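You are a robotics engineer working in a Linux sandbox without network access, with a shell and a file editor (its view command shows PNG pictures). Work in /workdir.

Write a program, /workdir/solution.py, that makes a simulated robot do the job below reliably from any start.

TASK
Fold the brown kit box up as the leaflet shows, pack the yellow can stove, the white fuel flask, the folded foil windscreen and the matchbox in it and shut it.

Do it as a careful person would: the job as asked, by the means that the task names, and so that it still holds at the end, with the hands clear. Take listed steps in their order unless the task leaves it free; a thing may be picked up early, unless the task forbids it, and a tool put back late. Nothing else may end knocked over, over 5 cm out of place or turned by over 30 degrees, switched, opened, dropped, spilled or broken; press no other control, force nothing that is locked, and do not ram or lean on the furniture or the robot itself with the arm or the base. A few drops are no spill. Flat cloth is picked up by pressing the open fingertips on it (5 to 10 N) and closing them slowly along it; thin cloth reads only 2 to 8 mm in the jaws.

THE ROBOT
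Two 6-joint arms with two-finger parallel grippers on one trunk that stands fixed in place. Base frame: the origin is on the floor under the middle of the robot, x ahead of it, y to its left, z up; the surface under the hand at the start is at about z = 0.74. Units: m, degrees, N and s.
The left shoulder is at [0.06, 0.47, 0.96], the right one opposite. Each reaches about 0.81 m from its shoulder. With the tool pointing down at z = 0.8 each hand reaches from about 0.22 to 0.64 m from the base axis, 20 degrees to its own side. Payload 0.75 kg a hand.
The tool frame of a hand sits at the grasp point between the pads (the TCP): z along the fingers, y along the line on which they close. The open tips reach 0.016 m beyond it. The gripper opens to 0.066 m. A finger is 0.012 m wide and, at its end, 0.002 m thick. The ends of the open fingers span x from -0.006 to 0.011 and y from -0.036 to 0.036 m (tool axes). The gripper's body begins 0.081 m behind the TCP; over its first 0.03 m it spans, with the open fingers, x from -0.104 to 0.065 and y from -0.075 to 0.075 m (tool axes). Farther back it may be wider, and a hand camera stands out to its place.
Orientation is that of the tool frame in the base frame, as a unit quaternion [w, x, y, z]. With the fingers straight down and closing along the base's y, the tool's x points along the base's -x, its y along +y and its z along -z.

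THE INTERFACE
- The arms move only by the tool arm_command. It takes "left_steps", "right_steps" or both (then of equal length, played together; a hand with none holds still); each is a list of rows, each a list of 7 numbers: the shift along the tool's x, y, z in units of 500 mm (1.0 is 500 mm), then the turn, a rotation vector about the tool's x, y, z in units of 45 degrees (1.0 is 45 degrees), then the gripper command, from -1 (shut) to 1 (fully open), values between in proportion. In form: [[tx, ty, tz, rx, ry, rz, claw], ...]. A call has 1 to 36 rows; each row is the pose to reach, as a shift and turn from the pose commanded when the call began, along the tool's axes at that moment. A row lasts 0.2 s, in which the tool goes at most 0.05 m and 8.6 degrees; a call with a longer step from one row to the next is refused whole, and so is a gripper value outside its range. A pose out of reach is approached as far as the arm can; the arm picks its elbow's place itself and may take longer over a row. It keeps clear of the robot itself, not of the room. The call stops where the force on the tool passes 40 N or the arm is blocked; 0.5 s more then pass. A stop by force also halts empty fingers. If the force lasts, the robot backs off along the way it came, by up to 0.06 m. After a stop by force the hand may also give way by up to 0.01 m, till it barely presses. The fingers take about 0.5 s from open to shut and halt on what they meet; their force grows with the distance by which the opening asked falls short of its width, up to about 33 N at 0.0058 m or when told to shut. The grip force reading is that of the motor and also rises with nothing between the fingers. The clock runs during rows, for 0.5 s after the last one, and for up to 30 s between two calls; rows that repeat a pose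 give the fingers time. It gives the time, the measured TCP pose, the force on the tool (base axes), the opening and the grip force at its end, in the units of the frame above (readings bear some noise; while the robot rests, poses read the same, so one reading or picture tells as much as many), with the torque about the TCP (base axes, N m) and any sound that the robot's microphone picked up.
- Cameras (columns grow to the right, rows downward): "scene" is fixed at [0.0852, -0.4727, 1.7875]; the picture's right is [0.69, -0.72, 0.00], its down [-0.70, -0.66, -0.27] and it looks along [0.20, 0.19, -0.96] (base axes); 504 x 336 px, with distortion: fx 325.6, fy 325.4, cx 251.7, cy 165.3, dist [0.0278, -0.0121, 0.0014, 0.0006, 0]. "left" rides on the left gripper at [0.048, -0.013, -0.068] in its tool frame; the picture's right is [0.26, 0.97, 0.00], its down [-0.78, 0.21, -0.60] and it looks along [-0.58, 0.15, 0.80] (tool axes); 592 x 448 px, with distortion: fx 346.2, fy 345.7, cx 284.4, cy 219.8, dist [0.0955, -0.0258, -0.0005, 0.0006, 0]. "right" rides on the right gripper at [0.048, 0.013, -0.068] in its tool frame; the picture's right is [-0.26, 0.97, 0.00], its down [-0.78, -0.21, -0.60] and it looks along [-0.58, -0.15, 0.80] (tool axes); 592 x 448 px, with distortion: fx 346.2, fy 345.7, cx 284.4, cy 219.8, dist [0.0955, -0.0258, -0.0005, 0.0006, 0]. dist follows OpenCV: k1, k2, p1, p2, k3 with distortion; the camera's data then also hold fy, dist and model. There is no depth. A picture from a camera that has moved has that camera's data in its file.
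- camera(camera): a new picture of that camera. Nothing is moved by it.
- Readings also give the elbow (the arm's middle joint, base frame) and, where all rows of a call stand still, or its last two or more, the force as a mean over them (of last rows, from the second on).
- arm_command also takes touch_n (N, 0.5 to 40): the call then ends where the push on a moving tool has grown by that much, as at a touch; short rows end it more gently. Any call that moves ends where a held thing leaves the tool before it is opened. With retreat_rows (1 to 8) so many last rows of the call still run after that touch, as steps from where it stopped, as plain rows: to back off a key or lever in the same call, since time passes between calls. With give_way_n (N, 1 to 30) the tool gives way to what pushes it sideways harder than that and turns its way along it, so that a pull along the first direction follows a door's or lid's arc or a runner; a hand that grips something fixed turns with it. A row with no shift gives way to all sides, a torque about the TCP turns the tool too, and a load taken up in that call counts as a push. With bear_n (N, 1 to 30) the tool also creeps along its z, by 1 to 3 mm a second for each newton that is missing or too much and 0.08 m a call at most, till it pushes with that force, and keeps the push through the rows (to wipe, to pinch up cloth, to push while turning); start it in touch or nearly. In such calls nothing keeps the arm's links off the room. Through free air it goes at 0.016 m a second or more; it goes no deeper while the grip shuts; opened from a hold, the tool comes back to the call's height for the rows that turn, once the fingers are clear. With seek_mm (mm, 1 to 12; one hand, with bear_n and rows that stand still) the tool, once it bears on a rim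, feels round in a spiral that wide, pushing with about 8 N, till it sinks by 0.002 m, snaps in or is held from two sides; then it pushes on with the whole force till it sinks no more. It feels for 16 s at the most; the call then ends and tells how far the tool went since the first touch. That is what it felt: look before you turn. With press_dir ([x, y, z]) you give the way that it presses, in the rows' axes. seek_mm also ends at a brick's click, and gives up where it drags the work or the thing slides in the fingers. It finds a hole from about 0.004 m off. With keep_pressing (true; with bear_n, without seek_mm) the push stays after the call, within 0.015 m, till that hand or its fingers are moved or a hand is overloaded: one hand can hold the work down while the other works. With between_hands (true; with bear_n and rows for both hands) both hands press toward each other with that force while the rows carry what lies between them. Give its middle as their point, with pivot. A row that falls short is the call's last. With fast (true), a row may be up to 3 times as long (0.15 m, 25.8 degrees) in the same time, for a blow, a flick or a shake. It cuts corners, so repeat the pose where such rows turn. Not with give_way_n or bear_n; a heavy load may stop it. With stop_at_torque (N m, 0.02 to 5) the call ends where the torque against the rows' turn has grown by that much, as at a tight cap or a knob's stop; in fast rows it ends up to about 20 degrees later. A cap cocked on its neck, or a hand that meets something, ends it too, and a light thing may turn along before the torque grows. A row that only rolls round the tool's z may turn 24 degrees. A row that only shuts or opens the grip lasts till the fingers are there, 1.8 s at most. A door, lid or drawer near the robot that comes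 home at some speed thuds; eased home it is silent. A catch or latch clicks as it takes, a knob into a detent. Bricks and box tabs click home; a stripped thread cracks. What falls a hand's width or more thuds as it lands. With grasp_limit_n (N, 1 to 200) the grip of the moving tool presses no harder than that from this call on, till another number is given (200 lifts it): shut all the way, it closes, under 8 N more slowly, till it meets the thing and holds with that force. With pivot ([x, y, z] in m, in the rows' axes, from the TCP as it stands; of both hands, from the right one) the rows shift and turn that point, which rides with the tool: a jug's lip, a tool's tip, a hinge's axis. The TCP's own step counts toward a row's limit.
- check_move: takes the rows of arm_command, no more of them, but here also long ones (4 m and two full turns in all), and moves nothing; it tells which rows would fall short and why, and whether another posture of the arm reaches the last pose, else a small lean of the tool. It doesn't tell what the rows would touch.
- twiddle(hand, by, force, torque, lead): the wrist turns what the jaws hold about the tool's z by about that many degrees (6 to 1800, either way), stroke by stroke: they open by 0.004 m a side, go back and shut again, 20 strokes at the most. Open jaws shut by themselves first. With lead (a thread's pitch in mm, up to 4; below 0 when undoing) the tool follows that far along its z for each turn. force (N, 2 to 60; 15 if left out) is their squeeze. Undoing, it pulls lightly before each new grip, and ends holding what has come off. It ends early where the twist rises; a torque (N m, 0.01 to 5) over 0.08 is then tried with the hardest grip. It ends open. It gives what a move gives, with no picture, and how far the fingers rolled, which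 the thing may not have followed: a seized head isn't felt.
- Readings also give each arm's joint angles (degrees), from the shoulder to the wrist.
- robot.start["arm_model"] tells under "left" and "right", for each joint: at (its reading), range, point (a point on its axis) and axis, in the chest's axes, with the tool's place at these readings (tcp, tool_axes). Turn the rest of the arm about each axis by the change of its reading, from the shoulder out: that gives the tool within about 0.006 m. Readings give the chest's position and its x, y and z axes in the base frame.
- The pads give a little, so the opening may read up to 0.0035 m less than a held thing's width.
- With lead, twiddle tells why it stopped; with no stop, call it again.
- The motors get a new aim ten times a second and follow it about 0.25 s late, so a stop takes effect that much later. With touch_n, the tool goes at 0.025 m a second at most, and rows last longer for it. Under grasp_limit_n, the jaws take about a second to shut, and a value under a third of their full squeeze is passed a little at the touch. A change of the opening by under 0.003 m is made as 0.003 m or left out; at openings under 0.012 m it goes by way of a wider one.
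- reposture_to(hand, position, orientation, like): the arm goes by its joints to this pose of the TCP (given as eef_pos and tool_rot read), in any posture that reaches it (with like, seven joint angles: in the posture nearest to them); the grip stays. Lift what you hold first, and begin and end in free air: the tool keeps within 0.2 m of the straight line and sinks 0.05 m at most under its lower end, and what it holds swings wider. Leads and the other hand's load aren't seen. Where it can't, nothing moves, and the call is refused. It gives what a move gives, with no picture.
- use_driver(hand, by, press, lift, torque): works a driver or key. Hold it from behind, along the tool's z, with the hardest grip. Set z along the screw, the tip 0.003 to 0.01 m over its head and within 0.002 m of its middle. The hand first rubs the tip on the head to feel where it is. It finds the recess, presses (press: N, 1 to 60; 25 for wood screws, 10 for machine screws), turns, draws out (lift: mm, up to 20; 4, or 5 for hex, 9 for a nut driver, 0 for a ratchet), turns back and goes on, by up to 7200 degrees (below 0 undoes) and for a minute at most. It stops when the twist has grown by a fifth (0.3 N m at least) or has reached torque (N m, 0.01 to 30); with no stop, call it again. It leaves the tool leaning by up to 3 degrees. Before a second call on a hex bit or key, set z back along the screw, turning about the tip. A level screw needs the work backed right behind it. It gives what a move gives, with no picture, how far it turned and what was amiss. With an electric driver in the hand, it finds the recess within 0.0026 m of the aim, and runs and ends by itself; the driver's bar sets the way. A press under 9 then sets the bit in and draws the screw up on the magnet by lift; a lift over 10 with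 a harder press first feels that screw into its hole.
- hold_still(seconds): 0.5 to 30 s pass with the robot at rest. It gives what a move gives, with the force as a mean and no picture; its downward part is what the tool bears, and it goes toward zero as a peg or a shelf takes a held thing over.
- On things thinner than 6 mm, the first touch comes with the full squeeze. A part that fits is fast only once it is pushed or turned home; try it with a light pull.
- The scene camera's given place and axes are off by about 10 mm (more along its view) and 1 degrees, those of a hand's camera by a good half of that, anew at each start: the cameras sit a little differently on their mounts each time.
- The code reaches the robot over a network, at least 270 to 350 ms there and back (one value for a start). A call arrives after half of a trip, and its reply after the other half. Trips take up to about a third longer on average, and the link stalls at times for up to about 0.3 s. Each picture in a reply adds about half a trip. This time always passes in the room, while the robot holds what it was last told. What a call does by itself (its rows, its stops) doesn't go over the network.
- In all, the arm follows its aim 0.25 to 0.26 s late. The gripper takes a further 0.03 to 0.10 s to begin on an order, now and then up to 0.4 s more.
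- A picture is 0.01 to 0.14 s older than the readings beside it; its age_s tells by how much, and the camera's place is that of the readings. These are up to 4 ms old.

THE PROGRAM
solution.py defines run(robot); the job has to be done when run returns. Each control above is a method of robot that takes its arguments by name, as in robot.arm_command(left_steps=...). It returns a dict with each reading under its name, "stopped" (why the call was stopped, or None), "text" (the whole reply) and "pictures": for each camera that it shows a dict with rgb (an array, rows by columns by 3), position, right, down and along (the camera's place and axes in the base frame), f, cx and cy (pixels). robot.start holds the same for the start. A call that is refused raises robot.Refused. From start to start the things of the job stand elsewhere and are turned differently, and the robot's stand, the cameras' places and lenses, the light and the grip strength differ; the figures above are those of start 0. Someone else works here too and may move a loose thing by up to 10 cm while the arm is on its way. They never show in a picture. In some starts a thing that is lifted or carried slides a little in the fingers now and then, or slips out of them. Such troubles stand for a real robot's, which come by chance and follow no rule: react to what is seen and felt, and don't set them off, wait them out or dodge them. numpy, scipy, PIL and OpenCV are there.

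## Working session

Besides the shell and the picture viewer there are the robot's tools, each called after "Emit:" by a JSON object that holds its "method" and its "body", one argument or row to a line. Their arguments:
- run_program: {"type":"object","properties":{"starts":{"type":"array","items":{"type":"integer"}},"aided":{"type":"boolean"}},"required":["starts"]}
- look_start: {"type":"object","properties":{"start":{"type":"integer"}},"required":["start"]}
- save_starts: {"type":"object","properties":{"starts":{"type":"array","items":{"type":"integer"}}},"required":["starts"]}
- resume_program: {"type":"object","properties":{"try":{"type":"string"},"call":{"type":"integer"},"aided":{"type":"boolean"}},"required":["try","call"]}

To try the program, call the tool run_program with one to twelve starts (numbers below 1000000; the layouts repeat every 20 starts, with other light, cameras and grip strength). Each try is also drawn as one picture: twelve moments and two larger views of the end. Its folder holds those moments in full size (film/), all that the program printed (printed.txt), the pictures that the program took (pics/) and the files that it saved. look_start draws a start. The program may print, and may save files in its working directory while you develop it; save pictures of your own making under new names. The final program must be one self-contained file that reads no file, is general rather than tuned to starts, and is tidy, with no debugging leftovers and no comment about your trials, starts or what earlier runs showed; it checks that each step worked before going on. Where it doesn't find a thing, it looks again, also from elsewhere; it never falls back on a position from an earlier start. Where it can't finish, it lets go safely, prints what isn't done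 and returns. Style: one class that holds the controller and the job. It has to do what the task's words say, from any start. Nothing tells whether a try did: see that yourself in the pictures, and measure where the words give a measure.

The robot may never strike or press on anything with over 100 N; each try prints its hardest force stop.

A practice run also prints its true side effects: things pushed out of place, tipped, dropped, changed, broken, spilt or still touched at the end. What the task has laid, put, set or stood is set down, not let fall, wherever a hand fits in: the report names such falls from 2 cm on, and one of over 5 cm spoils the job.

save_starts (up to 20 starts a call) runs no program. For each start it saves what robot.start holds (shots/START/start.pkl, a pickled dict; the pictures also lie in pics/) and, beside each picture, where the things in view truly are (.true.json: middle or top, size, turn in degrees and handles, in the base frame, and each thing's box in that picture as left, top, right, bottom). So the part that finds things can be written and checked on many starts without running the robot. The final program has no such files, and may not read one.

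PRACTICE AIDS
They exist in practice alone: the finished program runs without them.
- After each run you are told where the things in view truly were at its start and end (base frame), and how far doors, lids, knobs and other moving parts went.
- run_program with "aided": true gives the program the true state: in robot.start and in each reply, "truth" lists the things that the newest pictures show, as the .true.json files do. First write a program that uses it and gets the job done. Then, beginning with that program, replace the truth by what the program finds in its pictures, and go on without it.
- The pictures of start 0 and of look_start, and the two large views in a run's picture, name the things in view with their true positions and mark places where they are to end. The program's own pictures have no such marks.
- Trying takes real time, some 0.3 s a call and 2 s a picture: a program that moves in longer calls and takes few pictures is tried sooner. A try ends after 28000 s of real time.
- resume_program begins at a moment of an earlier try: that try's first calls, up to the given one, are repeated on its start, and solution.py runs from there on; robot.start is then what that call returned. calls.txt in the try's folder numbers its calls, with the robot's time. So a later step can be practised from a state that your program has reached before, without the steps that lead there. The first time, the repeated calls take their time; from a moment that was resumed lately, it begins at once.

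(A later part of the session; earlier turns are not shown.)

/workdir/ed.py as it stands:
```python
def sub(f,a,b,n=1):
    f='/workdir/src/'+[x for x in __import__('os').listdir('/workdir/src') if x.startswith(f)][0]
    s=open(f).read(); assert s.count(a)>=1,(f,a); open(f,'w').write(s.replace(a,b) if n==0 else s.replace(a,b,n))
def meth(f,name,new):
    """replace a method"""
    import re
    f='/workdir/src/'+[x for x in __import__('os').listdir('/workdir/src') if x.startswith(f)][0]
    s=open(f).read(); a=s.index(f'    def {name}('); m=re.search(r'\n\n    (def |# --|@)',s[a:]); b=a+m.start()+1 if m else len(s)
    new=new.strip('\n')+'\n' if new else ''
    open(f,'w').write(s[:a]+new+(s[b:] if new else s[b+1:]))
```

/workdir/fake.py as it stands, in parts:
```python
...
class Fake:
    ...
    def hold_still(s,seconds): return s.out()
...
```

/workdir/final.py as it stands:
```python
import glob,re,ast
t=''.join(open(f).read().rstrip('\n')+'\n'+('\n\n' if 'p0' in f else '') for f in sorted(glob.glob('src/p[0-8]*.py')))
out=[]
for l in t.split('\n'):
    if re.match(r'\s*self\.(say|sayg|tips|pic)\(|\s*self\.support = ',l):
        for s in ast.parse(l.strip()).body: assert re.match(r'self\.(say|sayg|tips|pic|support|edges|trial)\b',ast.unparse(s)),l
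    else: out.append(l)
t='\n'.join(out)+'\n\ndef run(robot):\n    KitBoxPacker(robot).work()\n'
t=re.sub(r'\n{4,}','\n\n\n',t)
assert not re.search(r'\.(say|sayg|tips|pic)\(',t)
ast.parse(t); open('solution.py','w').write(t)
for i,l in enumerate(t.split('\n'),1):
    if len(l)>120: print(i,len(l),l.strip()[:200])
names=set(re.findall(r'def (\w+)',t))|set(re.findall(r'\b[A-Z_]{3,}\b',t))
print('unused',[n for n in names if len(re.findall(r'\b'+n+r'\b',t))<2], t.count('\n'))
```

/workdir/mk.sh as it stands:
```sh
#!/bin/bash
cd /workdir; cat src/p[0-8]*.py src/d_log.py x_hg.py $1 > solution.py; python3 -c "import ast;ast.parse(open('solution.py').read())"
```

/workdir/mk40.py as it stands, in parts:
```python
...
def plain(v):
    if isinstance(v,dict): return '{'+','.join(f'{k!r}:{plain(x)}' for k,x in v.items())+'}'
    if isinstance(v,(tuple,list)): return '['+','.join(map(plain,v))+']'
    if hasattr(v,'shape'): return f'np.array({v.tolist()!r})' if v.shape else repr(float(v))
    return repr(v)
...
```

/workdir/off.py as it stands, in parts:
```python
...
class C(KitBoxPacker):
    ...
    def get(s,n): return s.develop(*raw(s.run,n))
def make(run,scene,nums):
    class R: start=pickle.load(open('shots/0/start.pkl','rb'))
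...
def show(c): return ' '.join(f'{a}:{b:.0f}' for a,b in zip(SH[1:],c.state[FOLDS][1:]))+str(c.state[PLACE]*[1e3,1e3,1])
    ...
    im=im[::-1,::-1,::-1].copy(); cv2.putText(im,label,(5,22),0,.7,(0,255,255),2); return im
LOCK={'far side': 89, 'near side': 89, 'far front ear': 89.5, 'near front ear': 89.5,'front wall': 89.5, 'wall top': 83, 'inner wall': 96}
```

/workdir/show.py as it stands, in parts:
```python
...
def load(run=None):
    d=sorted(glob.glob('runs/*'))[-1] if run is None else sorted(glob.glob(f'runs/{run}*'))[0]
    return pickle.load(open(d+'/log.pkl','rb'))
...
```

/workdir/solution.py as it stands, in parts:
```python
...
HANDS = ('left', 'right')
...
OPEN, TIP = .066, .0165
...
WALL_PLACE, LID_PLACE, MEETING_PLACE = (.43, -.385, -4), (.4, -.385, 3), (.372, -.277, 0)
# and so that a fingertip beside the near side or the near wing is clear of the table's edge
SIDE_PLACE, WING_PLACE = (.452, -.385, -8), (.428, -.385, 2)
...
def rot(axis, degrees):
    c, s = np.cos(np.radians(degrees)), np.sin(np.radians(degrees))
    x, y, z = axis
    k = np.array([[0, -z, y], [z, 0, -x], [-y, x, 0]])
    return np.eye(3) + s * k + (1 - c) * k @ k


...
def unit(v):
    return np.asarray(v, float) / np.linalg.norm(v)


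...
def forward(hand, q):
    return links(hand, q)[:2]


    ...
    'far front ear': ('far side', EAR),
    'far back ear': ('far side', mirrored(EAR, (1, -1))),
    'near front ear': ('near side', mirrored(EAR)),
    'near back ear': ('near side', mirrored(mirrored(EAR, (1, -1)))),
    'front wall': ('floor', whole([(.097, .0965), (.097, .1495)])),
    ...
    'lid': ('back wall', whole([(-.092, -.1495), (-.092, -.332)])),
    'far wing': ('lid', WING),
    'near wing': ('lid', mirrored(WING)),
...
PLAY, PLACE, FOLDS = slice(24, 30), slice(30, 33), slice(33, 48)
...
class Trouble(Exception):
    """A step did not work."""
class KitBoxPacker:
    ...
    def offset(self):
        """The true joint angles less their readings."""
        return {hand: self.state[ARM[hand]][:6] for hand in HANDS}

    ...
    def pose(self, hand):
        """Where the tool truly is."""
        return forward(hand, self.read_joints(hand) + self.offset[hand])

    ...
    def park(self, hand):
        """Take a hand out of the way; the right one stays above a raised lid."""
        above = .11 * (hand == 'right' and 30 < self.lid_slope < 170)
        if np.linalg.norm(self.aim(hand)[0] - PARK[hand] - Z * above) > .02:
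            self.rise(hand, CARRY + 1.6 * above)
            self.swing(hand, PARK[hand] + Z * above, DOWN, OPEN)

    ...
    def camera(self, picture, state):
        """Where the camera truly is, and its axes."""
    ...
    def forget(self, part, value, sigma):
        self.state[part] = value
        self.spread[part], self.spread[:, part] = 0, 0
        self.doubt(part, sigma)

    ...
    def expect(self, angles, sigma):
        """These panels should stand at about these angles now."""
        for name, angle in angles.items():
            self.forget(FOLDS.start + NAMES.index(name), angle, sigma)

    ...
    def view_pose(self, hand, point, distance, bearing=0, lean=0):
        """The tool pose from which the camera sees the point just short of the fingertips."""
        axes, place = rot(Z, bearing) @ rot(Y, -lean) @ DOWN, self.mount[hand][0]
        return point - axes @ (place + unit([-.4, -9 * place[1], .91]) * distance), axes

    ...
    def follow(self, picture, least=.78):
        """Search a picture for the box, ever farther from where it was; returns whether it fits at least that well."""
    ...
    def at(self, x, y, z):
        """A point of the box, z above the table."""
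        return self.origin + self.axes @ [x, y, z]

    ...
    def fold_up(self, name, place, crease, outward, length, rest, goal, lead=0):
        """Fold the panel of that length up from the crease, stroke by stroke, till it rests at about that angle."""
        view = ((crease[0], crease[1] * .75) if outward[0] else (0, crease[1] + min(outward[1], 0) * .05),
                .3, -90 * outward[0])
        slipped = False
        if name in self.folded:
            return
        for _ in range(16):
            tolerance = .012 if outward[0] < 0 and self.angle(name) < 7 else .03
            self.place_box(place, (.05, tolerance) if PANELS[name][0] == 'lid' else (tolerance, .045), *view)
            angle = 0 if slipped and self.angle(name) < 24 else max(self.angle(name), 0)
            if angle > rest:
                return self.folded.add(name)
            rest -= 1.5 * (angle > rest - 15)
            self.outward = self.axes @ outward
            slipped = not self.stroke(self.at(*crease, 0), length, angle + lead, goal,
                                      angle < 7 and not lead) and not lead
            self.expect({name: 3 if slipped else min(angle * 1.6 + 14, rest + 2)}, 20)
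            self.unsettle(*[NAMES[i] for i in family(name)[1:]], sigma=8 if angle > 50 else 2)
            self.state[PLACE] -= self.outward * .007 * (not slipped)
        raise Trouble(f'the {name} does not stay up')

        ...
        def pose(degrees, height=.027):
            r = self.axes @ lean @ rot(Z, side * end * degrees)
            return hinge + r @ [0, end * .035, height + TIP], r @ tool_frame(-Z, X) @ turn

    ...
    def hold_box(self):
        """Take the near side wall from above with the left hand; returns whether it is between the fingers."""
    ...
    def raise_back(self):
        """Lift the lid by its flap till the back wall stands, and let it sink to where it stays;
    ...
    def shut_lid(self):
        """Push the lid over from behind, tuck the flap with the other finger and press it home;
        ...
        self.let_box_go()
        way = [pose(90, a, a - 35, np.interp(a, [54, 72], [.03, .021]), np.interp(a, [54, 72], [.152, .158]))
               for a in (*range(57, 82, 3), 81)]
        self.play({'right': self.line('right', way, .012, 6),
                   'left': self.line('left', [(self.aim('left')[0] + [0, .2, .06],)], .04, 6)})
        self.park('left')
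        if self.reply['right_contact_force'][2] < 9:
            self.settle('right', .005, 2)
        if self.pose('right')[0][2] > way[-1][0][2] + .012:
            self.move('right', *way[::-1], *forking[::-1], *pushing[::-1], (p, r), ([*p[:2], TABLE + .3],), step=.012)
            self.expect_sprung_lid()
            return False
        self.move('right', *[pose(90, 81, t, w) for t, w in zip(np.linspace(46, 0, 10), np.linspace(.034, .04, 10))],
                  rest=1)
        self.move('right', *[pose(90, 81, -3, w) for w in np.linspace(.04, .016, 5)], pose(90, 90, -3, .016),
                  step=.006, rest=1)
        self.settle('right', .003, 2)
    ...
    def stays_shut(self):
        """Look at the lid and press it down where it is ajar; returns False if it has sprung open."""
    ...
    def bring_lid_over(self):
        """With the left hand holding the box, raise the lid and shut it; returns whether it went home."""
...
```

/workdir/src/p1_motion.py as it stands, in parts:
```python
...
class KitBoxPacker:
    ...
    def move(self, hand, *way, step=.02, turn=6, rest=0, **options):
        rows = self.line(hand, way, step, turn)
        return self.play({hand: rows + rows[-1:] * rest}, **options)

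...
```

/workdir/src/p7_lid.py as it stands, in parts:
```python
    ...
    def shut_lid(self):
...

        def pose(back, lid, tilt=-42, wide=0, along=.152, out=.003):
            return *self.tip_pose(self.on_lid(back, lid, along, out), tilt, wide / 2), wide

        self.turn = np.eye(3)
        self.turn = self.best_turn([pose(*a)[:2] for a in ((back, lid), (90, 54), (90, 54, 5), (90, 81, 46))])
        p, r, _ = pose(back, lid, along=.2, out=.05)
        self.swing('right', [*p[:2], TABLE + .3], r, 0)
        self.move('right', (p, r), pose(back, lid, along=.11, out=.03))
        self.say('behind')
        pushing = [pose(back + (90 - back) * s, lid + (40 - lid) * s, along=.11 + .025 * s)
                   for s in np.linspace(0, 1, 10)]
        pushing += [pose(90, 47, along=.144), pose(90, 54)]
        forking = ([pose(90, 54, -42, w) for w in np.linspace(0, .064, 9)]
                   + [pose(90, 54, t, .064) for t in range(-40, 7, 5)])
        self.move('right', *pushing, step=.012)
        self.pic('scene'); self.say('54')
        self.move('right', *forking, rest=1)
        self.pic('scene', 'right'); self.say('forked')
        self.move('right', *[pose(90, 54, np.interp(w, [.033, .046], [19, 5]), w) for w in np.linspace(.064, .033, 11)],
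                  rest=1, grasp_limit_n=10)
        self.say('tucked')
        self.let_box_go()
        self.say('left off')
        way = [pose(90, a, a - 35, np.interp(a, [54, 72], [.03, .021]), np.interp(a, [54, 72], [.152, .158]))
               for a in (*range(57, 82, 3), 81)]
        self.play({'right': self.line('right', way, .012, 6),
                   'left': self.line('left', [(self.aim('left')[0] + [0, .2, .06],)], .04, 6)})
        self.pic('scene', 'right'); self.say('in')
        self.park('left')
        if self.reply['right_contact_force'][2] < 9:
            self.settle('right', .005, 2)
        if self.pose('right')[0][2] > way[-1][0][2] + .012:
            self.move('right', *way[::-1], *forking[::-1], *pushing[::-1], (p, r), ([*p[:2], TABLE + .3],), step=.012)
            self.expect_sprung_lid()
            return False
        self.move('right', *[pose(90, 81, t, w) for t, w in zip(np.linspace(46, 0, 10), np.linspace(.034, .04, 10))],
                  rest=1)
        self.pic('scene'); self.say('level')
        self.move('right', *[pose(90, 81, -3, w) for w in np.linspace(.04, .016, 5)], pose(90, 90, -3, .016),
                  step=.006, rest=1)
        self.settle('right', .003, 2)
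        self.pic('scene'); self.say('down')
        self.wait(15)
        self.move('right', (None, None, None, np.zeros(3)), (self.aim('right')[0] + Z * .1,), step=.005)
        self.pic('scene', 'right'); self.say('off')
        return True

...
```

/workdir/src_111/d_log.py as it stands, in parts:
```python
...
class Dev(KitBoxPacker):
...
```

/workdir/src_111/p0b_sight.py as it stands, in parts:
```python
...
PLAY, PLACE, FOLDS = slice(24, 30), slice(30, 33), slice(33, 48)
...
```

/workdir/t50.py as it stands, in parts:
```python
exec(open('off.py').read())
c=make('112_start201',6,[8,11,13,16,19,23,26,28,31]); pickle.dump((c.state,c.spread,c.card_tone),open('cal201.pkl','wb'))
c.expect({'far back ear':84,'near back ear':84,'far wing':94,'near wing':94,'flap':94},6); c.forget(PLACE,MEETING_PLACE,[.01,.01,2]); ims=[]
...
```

View /workdir/v/a.png

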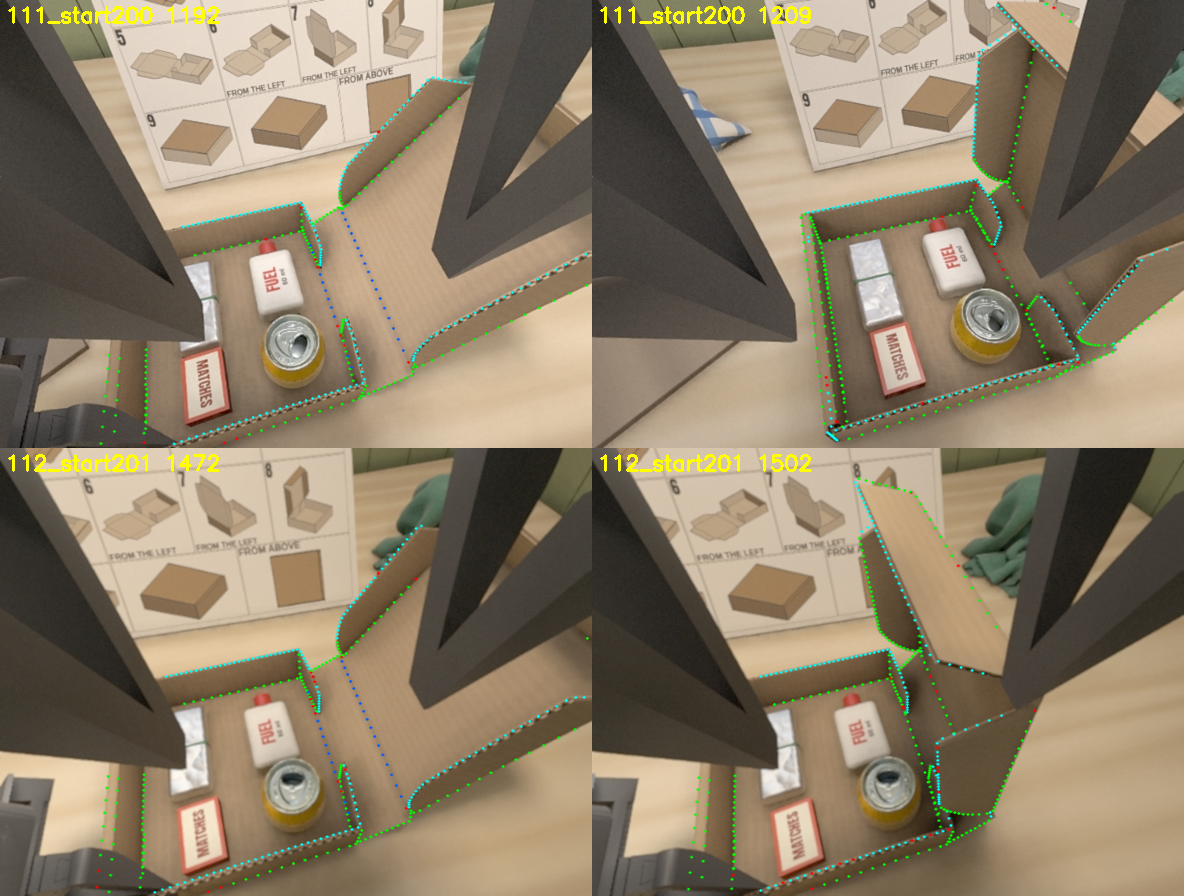

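```bash
cd /workdir; cat > ed62.py <<'EOF'
from ed import *
sub('p4','''        slipped = False
        if name in self.folded:''','''        slipped, angle = False, 0
        if name in self.folded:''')
sub('p4','''            angle = 0 if slipped and self.angle(name) < 24 else max(self.angle(name), 0)
''','''            most = 180 if angle > rest - 25 else rest - 8    # a stroke from low down cannot finish the fold
            angle = 0 if slipped and self.angle(name) < 24 else np.clip(self.angle(name), 0, most)
''')
EOF
PYTHONPATH=/workdir python3 ed62.py; python3 final.py; cp solution.py final_v3.py
cat > mk50.py <<'EOF'
exec(open('off.py').read())
c=make('112_start201',6,[8,11,13,16,19,23,26,28,31,35,37,40])
c.expect({'far back ear':80,'near back ear':84,'far wing':94,'near wing':94,'flap':94},4); c.forget(PLACE,MEETING_PLACE,[.01,.01,2]); c.expect(LOCK,.7); p=c.get(1450); print(c.follow(p),show(c))
print('view err',(forward('right',c.get(1459)['joints']+c.offset['right'])[0]-c.view_pose('right',c.at(0,-.15,0),.34)[0])*1e3)
def plain(v):
    if isinstance(v,dict): return '{'+','.join(f'{k!r}:{plain(x)}' for k,x in v.items())+'}'
    if hasattr(v,'shape'): return f'np.array({v.tolist()!r})' if v.shape else repr(float(v))
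    return repr(v)
open('e50s.py','w').write('SNAP='+plain(dict(state=c.state,spread=c.spread,card_tone=c.card_tone,fingers_seen=c.fingers_seen,locked=LOCK))+'\n')
EOF
python3 mk50.py
cat > e50c.py <<'EOF'
def depth(s):
    try:
        T={t['name'][14:]:t for t in s.robot.last.get('truth') or [] if t['name'].startswith('brown')}; out=''
        b=s.robot.th['brown kit box']; R=rot(Z,b['yaw']-180); o=np.r_[b['centre'][:2],.7415]
        if 'lid' in T:
            d=(T['lid']['pivot']-o)@R; out+='B~%.0f '%np.degrees(np.arctan2(d[2],-.0965-d[1]))
        if 'lid flap' in T:
            t=T['lid flap']; a=np.array(t['pivot']); m=np.array(t['centre']); a=a+R[:,0]*((m-a)@R[:,0]); e=(a+.046*unit(m-a)-o)@R; p,r=s.pose('right'); n=np.sign(r[1,1])
            out+='C%.0f,%.0f tip%.0f,%.0f'%((a-p)@r[:,1]*n*1e3,(TIP-(a-p)@r[:,2])*1e3,e[1]*1e3,e[2]*1e3)
        return out
    except Exception as e: return repr(e)[:30]
Dev.depth=depth
EOF
cat > e50j.py <<'EOF'
def job(c):
    for k,v in SNAP.items(): setattr(c,k,v)
    c.started=True; c.hold_box(); c.raise_back()
    say=c.say
    def s(tag='',*a):
        say(tag,*a)
        if tag=='in': c.robot.camera(camera='scene'); c.robot.camera(camera='right'); raise Trouble('end')
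    c.say=s; c.shut_lid()
_run=run
def run(robot):
    robot.start.update(robot.hold_still(seconds=.5))
    robot.start['pictures']={h:robot.camera(camera=h)['pictures'][h] for h in HANDS}
    _run(robot)
EOF
cat e50s.py e50c.py e50j.py > e50.py; ./mk.sh e50.py
```

```text
unused ['__init__', 'INTER_LINEAR', 'BORDER_CONSTANT', 'MORPH_ELLIPSE'] 1697
8 True 0.87; 11 True 0.86; 13 True 0.82; 16 True 0.91; 19 True 0.83; 23 True 0.88; 26 True 0.91; 28 True 0.85; 31 True 0.88; 35 True 0.89; 37 True 0.84; 40 True 0.90; [ 0.  -0.   0.2  1.4 -0.9 -2.7  2.6 -2.  -3.2 -0.3 -0.3 -0.2]
True SL:90 SR:89 eLF:90 eLB:77 eRF:90 eRB:83 F:89 T:83 I:96 B:0 L:0 wL:94 wR:94 fl:94[ 372.8 -284.6    0.6]
view err [ 0.4  0.6 -2.6]
```

Emit:
{"method": "resume_program", "body": {
  "try": "112_start201",
  "call": 1373,
  "aided": true
}}

```text
start 201: the program ran to its end; ended at 3205 s after 36 calls; force stops 0; side effects: kit box lid is still touched; kit box flap is still touched; picture: runs/113_start201/film.png
truly, at the start (base frame, m): brown kit box middle [0.358, -0.316, 0.741], turned 164.0 degrees; yellow can stove middle [0.338, 0.166, 0.772], turned 33.0 degrees; brown kit box inside top [0.357, -0.317, 0.743], turned 164.0 degrees; white fuel flask middle [0.42, 0.112, 0.761], turned 33.0 degrees; folded foil windscreen middle [0.466, 0.041, 0.758], turned 33.0 degrees; matchbox middle [0.409, 0.212, 0.757], turned 123.0 degrees; brown kit box inner wall middle [0.408, -0.14, 0.741], turned to -0.0 degrees (shut 90.0, open 0.0); brown kit box wall top middle [0.4, -0.169, 0.741], turned to -0.0 degrees (shut 90.0, open 0.0); brown kit box front wall middle [0.392, -0.197, 0.741], turned to -0.0 degrees (shut 90.0, open 0.0); brown kit box right front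 ear middle [0.274, -0.164, 0.741], turned to -0.0 degrees (shut 90.0, open 0.0); brown kit box left front ear middle [0.51, -0.232, 0.741], turned to -0.0 degrees (shut 90.0, open 0.0); kit goods board middle [0.418, 0.116, 0.75], turned 33.0 degrees; brown kit box right side middle [0.239, -0.282, 0.741], turned to 0.0 degrees (shut 90.0, open 0.0); brown kit box left side middle [0.476, -0.35, 0.741], turned to 0.0 degrees (shut 90.0, open 0.0); box leaflet middle [0.665, -0.292, 0.873], turned -97.0 degrees; brown kit box back wall middle [0.323, -0.434, 0.741], turned to -0.0 degrees (shut 90.0, open 0.0)
truly, at the end (base frame, m): brown kit box lid flap middle [0.377, -0.212, 0.815], turned to 75.2 degrees (shut 90.0, open 0.0); brown kit box front wall middle [0.377, -0.205, 0.768], turned to 89.5 degrees (shut 90.0, open 0.0); brown kit box lid middle [0.376, -0.312, 0.815], turned to 80.7 degrees (shut 90.0, open 0.0); brown kit box right lid wing middle [0.286, -0.303, 0.795], turned to 93.2 degrees (shut 90.0, open 0.0); brown kit box right side middle [0.279, -0.301, 0.768], turned to 88.6 degrees (shut 90.0, open 0.0); brown kit box back wall middle [0.376, -0.4, 0.768], turned to 86.5 degrees (shut 90.0, open 0.0); kit goods board middle [0.418, 0.116, 0.75], turned 33.0 degrees; box leaflet middle [0.684, -0.293, 0.873], turned -93.0 degrees
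truly, parts that move: brown kit box inner wall turns from 90 (shut) to 0 (open) degrees: -0 at the start, -0 to 154.9 on the way, 101.8 at the end; brown kit box wall top turns from 90 (shut) to 0 (open) degrees: -0 at the start, -0 to 84.8 on the way, 77.3 at the end; brown kit box front wall turns from 90 (shut) to 0 (open) degrees: -0 at the start, -0.1 to 90.6 on the way, 89.5 at the end; brown kit box right front ear turns from 90 (shut) to 0 (open) degrees: -0 at the start, -29.1 to 135.9 on the way, 89.6 at the end; brown kit box left front ear turns from 90 (shut) to 0 (open) degrees: -0 at the start, -27.8 to 137.8 on the way, 89.8 at the end; brown kit box right side turns from 90 (shut) to 0 (open) degrees: 0 at the start, 0 to 148.6 on the way, 88.6 at the end; brown kit box left side turns from 90 (shut) to 0 (open) degrees: 0 at the start, 0 to 148 on the way, 88.5 at the end; brown kit box back wall turns from 90 (shut) to 0 (open) degrees: -0 at the start, -3 to 86.5 on the way, 86.5 at the end
TROUBLE end
```

```bash
cd /workdir; cp final_v3.py solution.py; cat runs/113_start201/out.txt; tail -32 runs/113_start201/calls.txt | tr '\n' ';'
```

```text
#10 holding e[2 -2 6] F[6 -14 9] w1.9/31 b[376 -287]0 F=90 T=83 I=96 SR=89 SL=90 eRF=90 eLF=90 eRB=81 eLB=76  
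V#12 r .89 p-3,2,1 e-0.8,2.7,0.5 
#16 raised 40.0 e[-1 0 -4] F[-7 -3 -1] w2.3/12 b[376 -286]0 L=26 wL=92 wR=93 fl=87  B~17 C-2,-23 tip-254,174
#17 raised 76.0 e[-0 -1 -5] F[-7 -6 -6] w2.3/12 b[377 -288]0 TILT3 T=78 I=101 L=54 fl=55  B~37 C-2,-23 tip-137,249
#18 raised 112.0 e[2 -3 -3] F[-7 -10 -2] w2.3/12 b[377 -288]0 TILT3 eRB=87 L=52 fl=23  B~69 C-4,-23 tip-3,253
#22 released e[1 -0 -2] F[0 -1 -5] w30.2/0 b[376 -286]0 eRB=83 L=23 fl=66  B~29 C28,-127 tip-234,211
V#24 r .88 p-1,2,1 e1.4,2.0,0.2 L:26
#26 behind e[-0 1 -1] F[2 -2 4] w0.0/19 b[376 -286]0 B=29  B~29 C33,74 tip-234,211
#27 54 e[1 -3 -2] F[-7 -3 0] w0.0/18 b[376 -286]0 eRB=90 L=52  B~91 C33,-0 tip89,142
#28 forked e[-0 -1 -2] F[-6 -8 0] w64.0/0 b[376 -286]-1 fl=71  B~91 C-10,22 tip88,137
#29 tucked e[-0 2 -1] F[-7 -7 1] w33.3/0 b[376 -286]-1 L=62 fl=102  B~83 C-4,19 tip64,115
#30 left off e[-0 2 -0] F[-6 -5 1] w33.4/1 b[376 -287]-1 fl=100  B~83 C-5,19 tip66,117
#31 in e[1 -1 13] F[-10 -10 20] w22.6/6 b[376 -301]0 SL=88 L=80 fl=78  B~86 C-10,4 tip98,55
TROUBLE end
1378 3110.0 s reposture_to;1379 3114.1 s arm_command;1380 3115.3 s reposture_to;1381 3116.9 s arm_command;1382 3118.4 s arm_command;1383 3119.7 s arm_command;1384 3121.9 s arm_command;1385 3124.0 s arm_command;1386 3125.7 s arm_command;1387 3127.4 s arm_command;1388 3127.7 s camera;1389 3130.9 s arm_command;1390 3132.9 s arm_command;1391 3136.2 s arm_command;1392 3141.3 s arm_command;1393 3146.0 s arm_command;1394 3150.7 s arm_command;1395 3161.6 s hold_still;1396 3168.3 s arm_command;1397 3170.1 s arm_command;1398 3172.0 s arm_command;1399 3174.1 s arm_command;1400 3174.5 s camera;1401 3178.0 s arm_command;1402 3181.4 s arm_command;1403 3188.5 s arm_command;1404 3193.4 s arm_command;1405 3196.7 s arm_command;1406 3200.6 s arm_command;1407 3203.5 s arm_command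;1408 3203.9 s camera;1409 3204.4 s camera;
```

```bash
cd /workdir; cat > ed63.py <<'EOF'
from ed import *
sub('p7','wide=0, along=.152, out=.003):','wide=0, along=.143, out=.003):')
sub('p7','pose(90, 47, along=.144)','pose(90, 47, along=.139)')
sub('p7','np.interp(w, [.033, .046], [19, 5]), w) for w in np.linspace(.064, .033, 11)]','np.interp(w, [.035, .052], [19, 5]), w) for w in np.linspace(.064, .031, 11)]')
sub('p7','np.interp(a, [54, 72], [.03, .021]), np.interp(a, [54, 72], [.152, .158])','np.interp(a, [54, 72], [.028, .024]), np.interp(a, [54, 81], [.143, .149])')
sub('p7','''        self.move('right', *[pose(90, 81, t, w) for t, w in zip(np.linspace(46, 0, 10), np.linspace(.034, .04, 10))],
                  rest=1)''','''        self.move('right', *[pose(90, 81, t, w, .152) for t, w in np.linspace((46, .034), (0, .04), 10)], rest=1)''')
sub('p7','''*[pose(90, 81, -3, w) for w in np.linspace(.04, .016, 5)], pose(90, 90, -3, .016),
                  step=.006, rest=1)''','''*[pose(90, 81, -3, w, .152) for w in np.linspace(.04, .016, 5)],
                  pose(90, 90, -3, .016, .152), step=.006, rest=1)''')
EOF
PYTHONPATH=/workdir python3 ed63.py
cat > mk51.py <<'EOF'
import pickle,sys
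s=dict(pickle.load(open(f'runs/{sys.argv[1]}/log.pkl','rb'))[int(sys.argv[2])]['snap']); s['fingers_seen']={'left','right'}; s['spread']=s['spread'].astype(float)
s['locked']={'far side': 89, 'near side': 89, 'far front ear': 89.5, 'near front ear': 89.5,'front wall': 89.5, 'wall top': 83, 'inner wall': 96}
def plain(v):
    if isinstance(v,dict): return '{'+','.join(f'{k!r}:{plain(x)}' for k,x in v.items())+'}'
    if isinstance(v,(tuple,list)): return '['+','.join(map(plain,v))+']'
    if hasattr(v,'shape'): return f'np.array({v.tolist()!r})' if v.shape else repr(float(v))
    return repr(v)
open(sys.argv[3],'w').write('SNAP='+plain(s)+'''
_run=run
def run(robot):
    robot.start['pictures']={h:dict(right=X,down=Y,along=Z,position=np.zeros(3),rgb=0) for h in HANDS}
    _run(robot)
def job(c):
    for k,v in SNAP.items(): setattr(c,k,v)
    c.started=True; go(c)
'''+open('e50c.py').read())
EOF
python3 mk51.py 113_start201 23 s1399.py; (cat s1399.py; echo "def go(c): print(c.shut_lid() and c.stays_shut()); c.say('DONE')") > e51.py; ./mk.sh e51.py
```

```text
(no output)
```

Emit:
{"method": "resume_program", "body": {
  "try": "113_start201",
  "call": 1399,
  "aided": true
}}

```text
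start 201: the program ran to its end; ended at 3247 s after 21 calls; force stops 1, the hardest at 46 N; side effects: none; picture: runs/114_start201/film.png
truly, at the start (base frame, m): brown kit box middle [0.358, -0.316, 0.741], turned 164.0 degrees; yellow can stove middle [0.338, 0.166, 0.772], turned 33.0 degrees; brown kit box inside top [0.357, -0.317, 0.743], turned 164.0 degrees; white fuel flask middle [0.42, 0.112, 0.761], turned 33.0 degrees; folded foil windscreen middle [0.466, 0.041, 0.758], turned 33.0 degrees; matchbox middle [0.409, 0.212, 0.757], turned 123.0 degrees; brown kit box inner wall middle [0.408, -0.14, 0.741], turned to -0.0 degrees (shut 90.0, open 0.0); brown kit box wall top middle [0.4, -0.169, 0.741], turned to -0.0 degrees (shut 90.0, open 0.0); brown kit box front wall middle [0.392, -0.197, 0.741], turned to -0.0 degrees (shut 90.0, open 0.0); brown kit box right front ear middle [0.274, -0.164, 0.741], turned to -0.0 degrees (shut 90.0, open 0.0); brown kit box left front ear middle [0.51, -0.232, 0.741], turned to -0.0 degrees (shut 90.0, open 0.0); kit goods board middle [0.418, 0.116, 0.75], turned 33.0 degrees; brown kit box right side middle [0.239, -0.282, 0.741], turned to 0.0 degrees (shut 90.0, open 0.0); brown kit box left side middle [0.476, -0.35, 0.741], turned to 0.0 degrees (shut 90.0, open 0.0); box leaflet middle [0.665, -0.292, 0.873], turned -97.0 degrees; brown kit box back wall middle [0.323, -0.434, 0.741], turned to -0.0 degrees (shut 90.0, open 0.0)
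truly, at the end (base frame, m): brown kit box middle [0.378, -0.285, 0.741], turned 180.0 degrees; yellow can stove middle [0.33, -0.335, 0.766], turned 74.0 degrees; brown kit box inside top [0.378, -0.287, 0.743], turned 180.0 degrees; white fuel flask middle [0.407, -0.329, 0.755], turned 0.0 degrees; folded foil windscreen middle [0.41, -0.244, 0.752], turned -1.0 degrees; matchbox middle [0.324, -0.251, 0.751], turned 2.0 degrees; brown kit box right side middle [0.281, -0.285, 0.768], turned to 88.6 degrees (shut 90.0, open 0.0); brown kit box wall top middle [0.378, -0.192, 0.795], turned to 77.3 degrees (shut 90.0, open 0.0); brown kit box right front ear middle [0.311, -0.192, 0.769], turned to 89.6 degrees (shut 90.0, open 0.0); brown kit box inner wall middle [0.378, -0.196, 0.77], turned to 101.8 degrees (shut 90.0, open 0.0); brown kit box front wall middle [0.378, -0.189, 0.768], turned to 89.6 degrees (shut 90.0, open 0.0); brown kit box right back ear middle [0.309, -0.382, 0.769], turned to 82.1 degrees (shut 90.0, open 0.0); kit goods board middle [0.418, 0.116, 0.75], turned 33.0 degrees; brown kit box left side middle [0.475, -0.286, 0.768], turned to 88.5 degrees (shut 90.0, open 0.0); brown kit box left back ear middle [0.446, -0.385, 0.769], turned to 78.3 degrees (shut 90.0, open 0.0); brown kit box back wall middle [0.377, -0.409, 0.742], turned to 0.5 degrees (shut 90.0, open 0.0)
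truly, parts that move: brown kit box inner wall turns from 90 (shut) to 0 (open) degrees: -0 at the start, -0 to 101.8 on the way, 101.8 at the end; brown kit box wall top turns from 90 (shut) to 0 (open) degrees: -0 at the start, -0 to 83 on the way, 77.3 at the end; brown kit box front wall turns from 90 (shut) to 0 (open) degrees: -0 at the start, -0 to 89.6 on the way, 89.6 at the end; brown kit box right front ear turns from 90 (shut) to 0 (open) degrees: -0 at the start, -0 to 89.6 on the way, 89.6 at the end; brown kit box left front ear turns from 90 (shut) to 0 (open) degrees: -0 at the start, -0 to -0 on the way, -0 at the end; brown kit box right side turns from 90 (shut) to 0 (open) degrees: 0 at the start, 0 to 89.1 on the way, 88.6 at the end; brown kit box left side turns from 90 (shut) to 0 (open) degrees: 0 at the start, 0 to 90.5 on the way, 88.5 at the end; brown kit box back wall turns from 90 (shut) to 0 (open) degrees: -0 at the start, -0 to 29.3 on the way, 0.5 at the end
False
```

```bash
cd /workdir; python3 final.py; cat runs/114_start201/out.txt
```

```text
unused ['MORPH_ELLIPSE', 'INTER_LINEAR', 'BORDER_CONSTANT', '__init__'] 1696
V#2 r .88 p-1,2,1 e-1.8,2.0,-0.1 L:10/23
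#4 behind e[0 0 0] F[-4 3 -5] w0.0/0 b[376 -285]0 F=90 T=77 I=102 SR=89 SL=88 eLB=78 L=4 wL=92 wR=105 fl=65  B~1 C-106,236 tip-348,57 ol passed its limit at 46 N (the readings are from after the stop); the com
#6 54 e[2 -5 4] F[2 -0 4] w0.0/0 b[378 -285]0 L=6 wR=94  B~1 C-341,137 tip-347,63
#7 forked e[2 -4 4] F[-7 -7 -1] w63.8/0 b[378 -285]0   B~1 
#8 tucked e[2 -4 4] F[2 2 -1] w31.7/0 b[378 -285]0   B~1 
#9 left off e[1 -4 4] F[2 1 -0] w31.7/0 b[378 -285]0   B~1 
#10 in e[4 -5 4] F[-5 -9 1] w25.8/0 b[378 -285]0   B~1 
#14 level e[3 0 1] F[8 8 -3] w38.8/0 b[378 -285]0   B~1 
#16 down e[0 0 0] F[0 1 2] w15.6/0 b[378 -285]0   B~1 
#18 off e[0 1 1] F[-1 -1 -6] w15.6/0 b[378 -285]0   B~1 
#21 DONE e[0 0 0] F[-3 -0 -0] w65.9/0 b[378 -285]0 eRF=90 eRB=82  
```

```bash
cd /workdir; cat > t52.py <<'EOF'
exec(open('off.py').read())
for run,ns in (('114_start201',(1,3,4,5)),('113_start201',(25,26))):
    L=pickle.load(open(f'runs/{run}/log.pkl','rb'))
    for n in ns:
        o=L[n]; s=o['snap']; print(run,n,o['call'],np.array(o['right_eef_pos'])*1e3,np.delete(o['right_joint angles'],2),'tgt',s['target']['right'],s['state'][FOLDS][10:],o['stopped'])
EOF
OMP_NUM_THREADS=1 python3 t52.py
```

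```text
114_start201 1 arm_command [ 164.6 -245.7 1093.6] [ 36.8 -44.3 131.4  39.5  66.9  32.3] tgt [ 32.9 -19.7 118.2  -1.4  82.2  35.7] [36.  10.  90.5 94.7 71. ] None
114_start201 3 arm_command [ 260.4 -438.2  903.4] [-39.1  28.3 137.9  49.8  98.6 -75.5] tgt [-41.1  11.8  88.1  30.6 108.4 -36.1] [36.  10.  90.5 94.7 71. ] None
114_start201 4 arm_command [ 267.3 -393.   858.1] [-30.9  38.4 140.5  59.7  90.6 -88.5] tgt [-32.1  22.3 115.6  35.3  72.5 -50.6] [36.  10.  90.5 94.7 71. ] stopped in row 6 (right hand): the force on the tool passed its limit at 46 N (the readings are from after the stop); the commanded pose is now the measured one
114_start201 5 arm_command [ 370.9 -346.9  927.8] [ -1.4   2.2 124.3  46.4  64.3 -24.8] tgt [ 10.5   8.2 125.2  54.   53.9 -24.2] [36.  10.  90.5 94.7 71. ] None
113_start201 25 arm_command [ 372.5 -599.7 1036.4] [-39.4  11.4  89.3  30.9 107.2 -34.9] tgt [-39.3  11.2  89.1  31.2 107.4 -34.9] [27.5 26.4 88.9 94.5 70.9] None
113_start201 26 arm_command [ 373.4 -528.1  848. ] [-30.8  22.1 114.8  35.4  73.1 -48.8] tgt [-31.   21.7 115.   35.5  73.1 -49.4] [27.5 26.4 88.9 94.5 70.9] None
```

View /workdir/runs/114_start201/film.png

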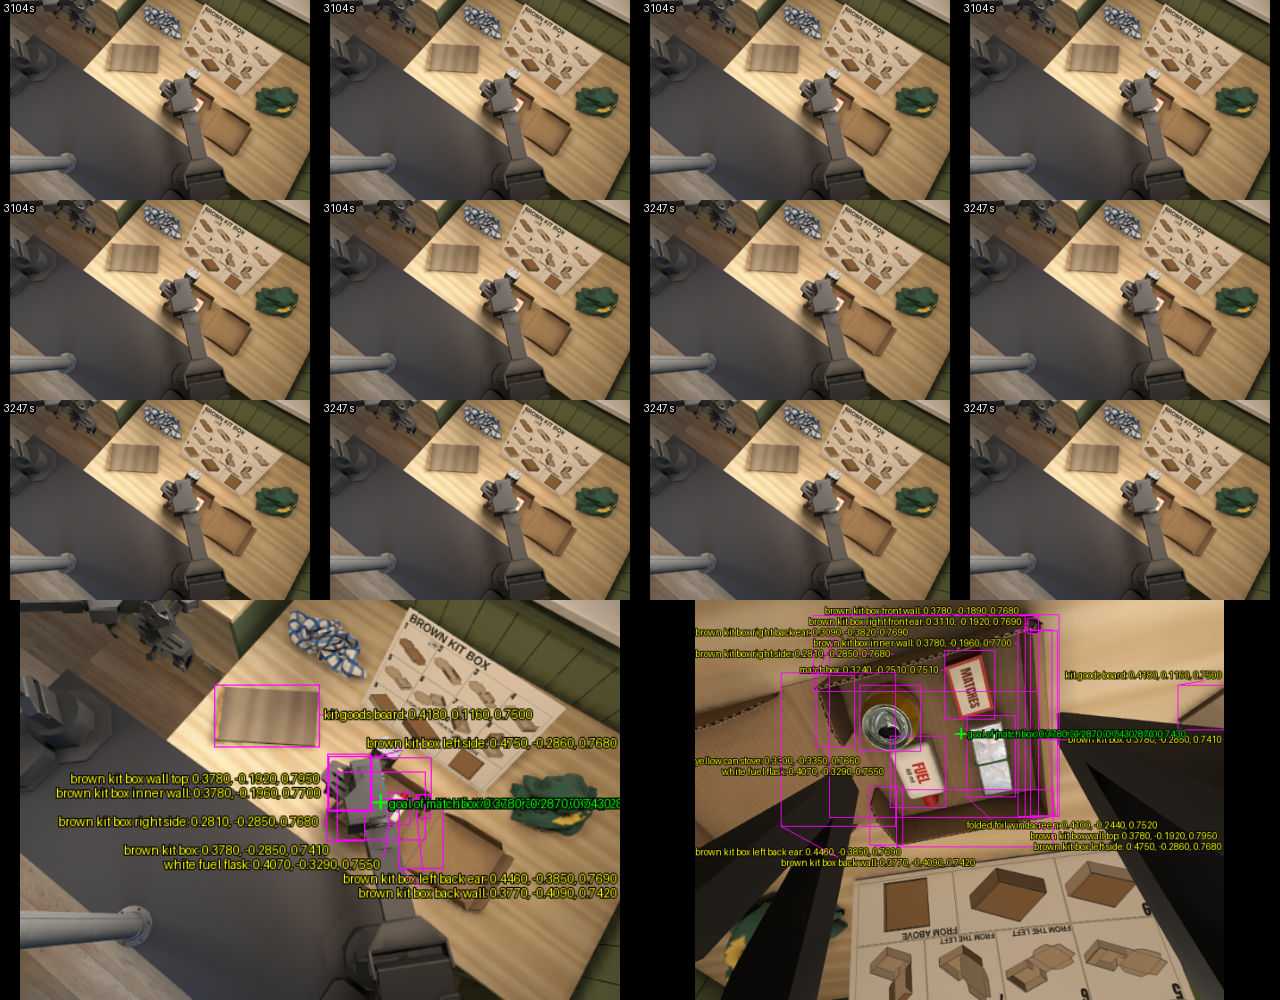

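```bash
cd /workdir; python3 mk51.py 113_start201 24 s1399.py; (cat s1399.py; echo "def go(c): print(c.shut_lid() and c.stays_shut()); c.say('DONE')") > e51.py; ./mk.sh e51.py
```

```text
(no output)
```

Emit:
{"method": "resume_program", "body": {
  "try": "113_start201",
  "call": 1399,
  "aided": true
}}

```text
start 201: the program ran to its end; ended at 3245 s after 21 calls; force stops 0; side effects: none; picture: runs/115_start201/film.png
truly, at the start (base frame, m): brown kit box middle [0.358, -0.316, 0.741], turned 164.0 degrees; yellow can stove middle [0.338, 0.166, 0.772], turned 33.0 degrees; brown kit box inside top [0.357, -0.317, 0.743], turned 164.0 degrees; white fuel flask middle [0.42, 0.112, 0.761], turned 33.0 degrees; folded foil windscreen middle [0.466, 0.041, 0.758], turned 33.0 degrees; matchbox middle [0.409, 0.212, 0.757], turned 123.0 degrees; brown kit box inner wall middle [0.408, -0.14, 0.741], turned to -0.0 degrees (shut 90.0, open 0.0); brown kit box wall top middle [0.4, -0.169, 0.741], turned to -0.0 degrees (shut 90.0, open 0.0); brown kit box front wall middle [0.392, -0.197, 0.741], turned to -0.0 degrees (shut 90.0, open 0.0); brown kit box right front ear middle [0.274, -0.164, 0.741], turned to -0.0 degrees (shut 90.0, open 0.0); brown kit box left front ear middle [0.51, -0.232, 0.741], turned to -0.0 degrees (shut 90.0, open 0.0); kit goods board middle [0.418, 0.116, 0.75], turned 33.0 degrees; brown kit box right side middle [0.239, -0.282, 0.741], turned to 0.0 degrees (shut 90.0, open 0.0); brown kit box left side middle [0.476, -0.35, 0.741], turned to 0.0 degrees (shut 90.0, open 0.0); box leaflet middle [0.665, -0.292, 0.873], turned -97.0 degrees; brown kit box back wall middle [0.323, -0.434, 0.741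], turned to -0.0 degrees (shut 90.0, open 0.0)
truly, at the end (base frame, m): brown kit box middle [0.376, -0.297, 0.741], turned 180.0 degrees; yellow can stove middle [0.328, -0.346, 0.766], turned 73.0 degrees; white fuel flask middle [0.405, -0.339, 0.755], turned 1.0 degrees; brown kit box right lid wing middle [0.285, -0.298, 0.773], turned to 93.3 degrees (shut 90.0, open 0.0); brown kit box lid middle [0.376, -0.302, 0.794], turned to 90.3 degrees (shut 90.0, open 0.0); brown kit box wall top middle [0.377, -0.203, 0.795], turned to 77.3 degrees (shut 90.0, open 0.0); brown kit box right side middle [0.279, -0.296, 0.768], turned to 89.3 degrees (shut 90.0, open 0.0); brown kit box right front ear middle [0.309, -0.203, 0.768], turned to 89.6 degrees (shut 90.0, open 0.0); brown kit box lid flap middle [0.377, -0.211, 0.771], turned to 89.9 degrees (shut 90.0, open 0.0); brown kit box inner wall middle [0.377, -0.207, 0.77], turned to 101.8 degrees (shut 90.0, open 0.0); brown kit box front wall middle [0.377, -0.2, 0.768], turned to 89.6 degrees (shut 90.0, open 0.0); brown kit box right back ear middle [0.308, -0.39, 0.768], turned to 89.7 degrees (shut 90.0, open 0.0); brown kit box back wall middle [0.376, -0.393, 0.768], turned to 90.2 degrees (shut 90.0, open 0.0); kit goods board middle [0.418, 0.116, 0.75], turned 33.0 degrees; brown kit box left lid wing middle [0.467, -0.299, 0.773], turned to 92.2 degrees (shut 90.0, open 0.0); brown kit box left side middle [0.473, -0.297, 0.768], turned to 89.3 degrees (shut 90.0, open 0.0)
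truly, parts that move: brown kit box inner wall turns from 90 (shut) to 0 (open) degrees: -0 at the start, -0 to 101.8 on the way, 101.8 at the end; brown kit box wall top turns from 90 (shut) to 0 (open) degrees: -0 at the start, -0 to 77.3 on the way, 77.3 at the end; brown kit box front wall turns from 90 (shut) to 0 (open) degrees: -0 at the start, -0 to 89.6 on the way, 89.6 at the end; brown kit box right front ear turns from 90 (shut) to 0 (open) degrees: -0 at the start, -0 to 89.6 on the way, 89.6 at the end; brown kit box left front ear turns from 90 (shut) to 0 (open) degrees: -0 at the start, -0 to -0 on the way, -0 at the end; brown kit box right side turns from 90 (shut) to 0 (open) degrees: 0 at the start, 0 to 89.3 on the way, 89.3 at the end; brown kit box left side turns from 90 (shut) to 0 (open) degrees: 0 at the start, 0 to 89.3 on the way, 89.3 at the end; brown kit box back wall turns from 90 (shut) to 0 (open) degrees: -0 at the start, -0 to 90.2 on the way, 90.2 at the end
True
```

```bash
cd /workdir; python3 final.py; cat runs/115_start201/out.txt
```

```text
unused ['BORDER_CONSTANT', 'MORPH_ELLIPSE', 'INTER_LINEAR', '__init__'] 1696
V#2 r .88 p-1,2,1 e1.6,1.4,0.2 L:26
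#4 behind e[-1 -0 -2] F[1 -1 3] w0.0/19 b[376 -286]0 F=90 T=77 I=102 SR=89 eRF=90 B=29 L=23 wL=92 wR=93 fl=66  B~29 C35,73 tip-234,211
#5 54 e[0 -2 -2] F[2 -1 4] w0.0/18 b[376 -286]-1 SL=88 L=52  B~91 C42,-2 tip90,143
#6 forked e[1 0 -2] F[-7 -7 0] w64.0/0 b[376 -286]-1 eRB=90 L=56 fl=78  B~91 C3,21 tip89,123
#7 tucked e[-0 3 -1] F[6 7 1] w31.5/2 b[376 -286]-1 L=62 fl=123  B~83 C2,26 tip47,111
#8 left off e[-1 2 -1] F[5 5 1] w31.5/2 b[376 -288]-1   B~83 C1,26 tip49,112
#10 in e[1 -1 -1] F[-8 -10 4] w23.9/3 b[377 -291]-1 L=80 fl=136  B~89 C4,24 tip57,46
#13 level e[-1 2 -4] F[7 7 -3] w40.9/0 b[377 -291]-1 L=82 fl=95  B~91 C3,4 tip87,34
#16 down e[-3 -1 -1] F[-2 0 -6] w17.3/0 b[376 -297]0 L=90 fl=90  B~91 C12,-4 tip85,6
#18 off e[-2 -2 -2] F[-1 -0 -5] w17.3/0 b[376 -297]0   B~91 C8,-104 tip85,6
V#21 r .85 .85 .85 p2,12,0 e1.3,2.6,0.7 L:89/90
#21 DONE e[0 0 0] F[0 1 4] w65.9/0 b[376 -297]0 B=90  B~91 C47,-188 tip85,6
```

```bash
cd /workdir; cp solution.py final_v4.py
(cat s1399.py; cat <<'EOF'
LIM=[-1,.012,.012,.012]
def go(c):
    loc=c.locate
    def once(*a):
        loc(*a); c.state[PLACE.start+1]-=.005; c.locate=loc
    c.locate=once
    print(c.shut_lid()); c.say('BACK'); print(c.bring_lid_over() and c.stays_shut()); c.park('right'); c.say('DONE')
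EOF
) > e52.py; ./mk.sh e52.py; sed -i 's/way\[-1\]\[0\]\[2\] + .012:/way[-1][0][2] + LIM.pop(0):/' solution.py; grep -c LIM solution.py
```

```text
2
```

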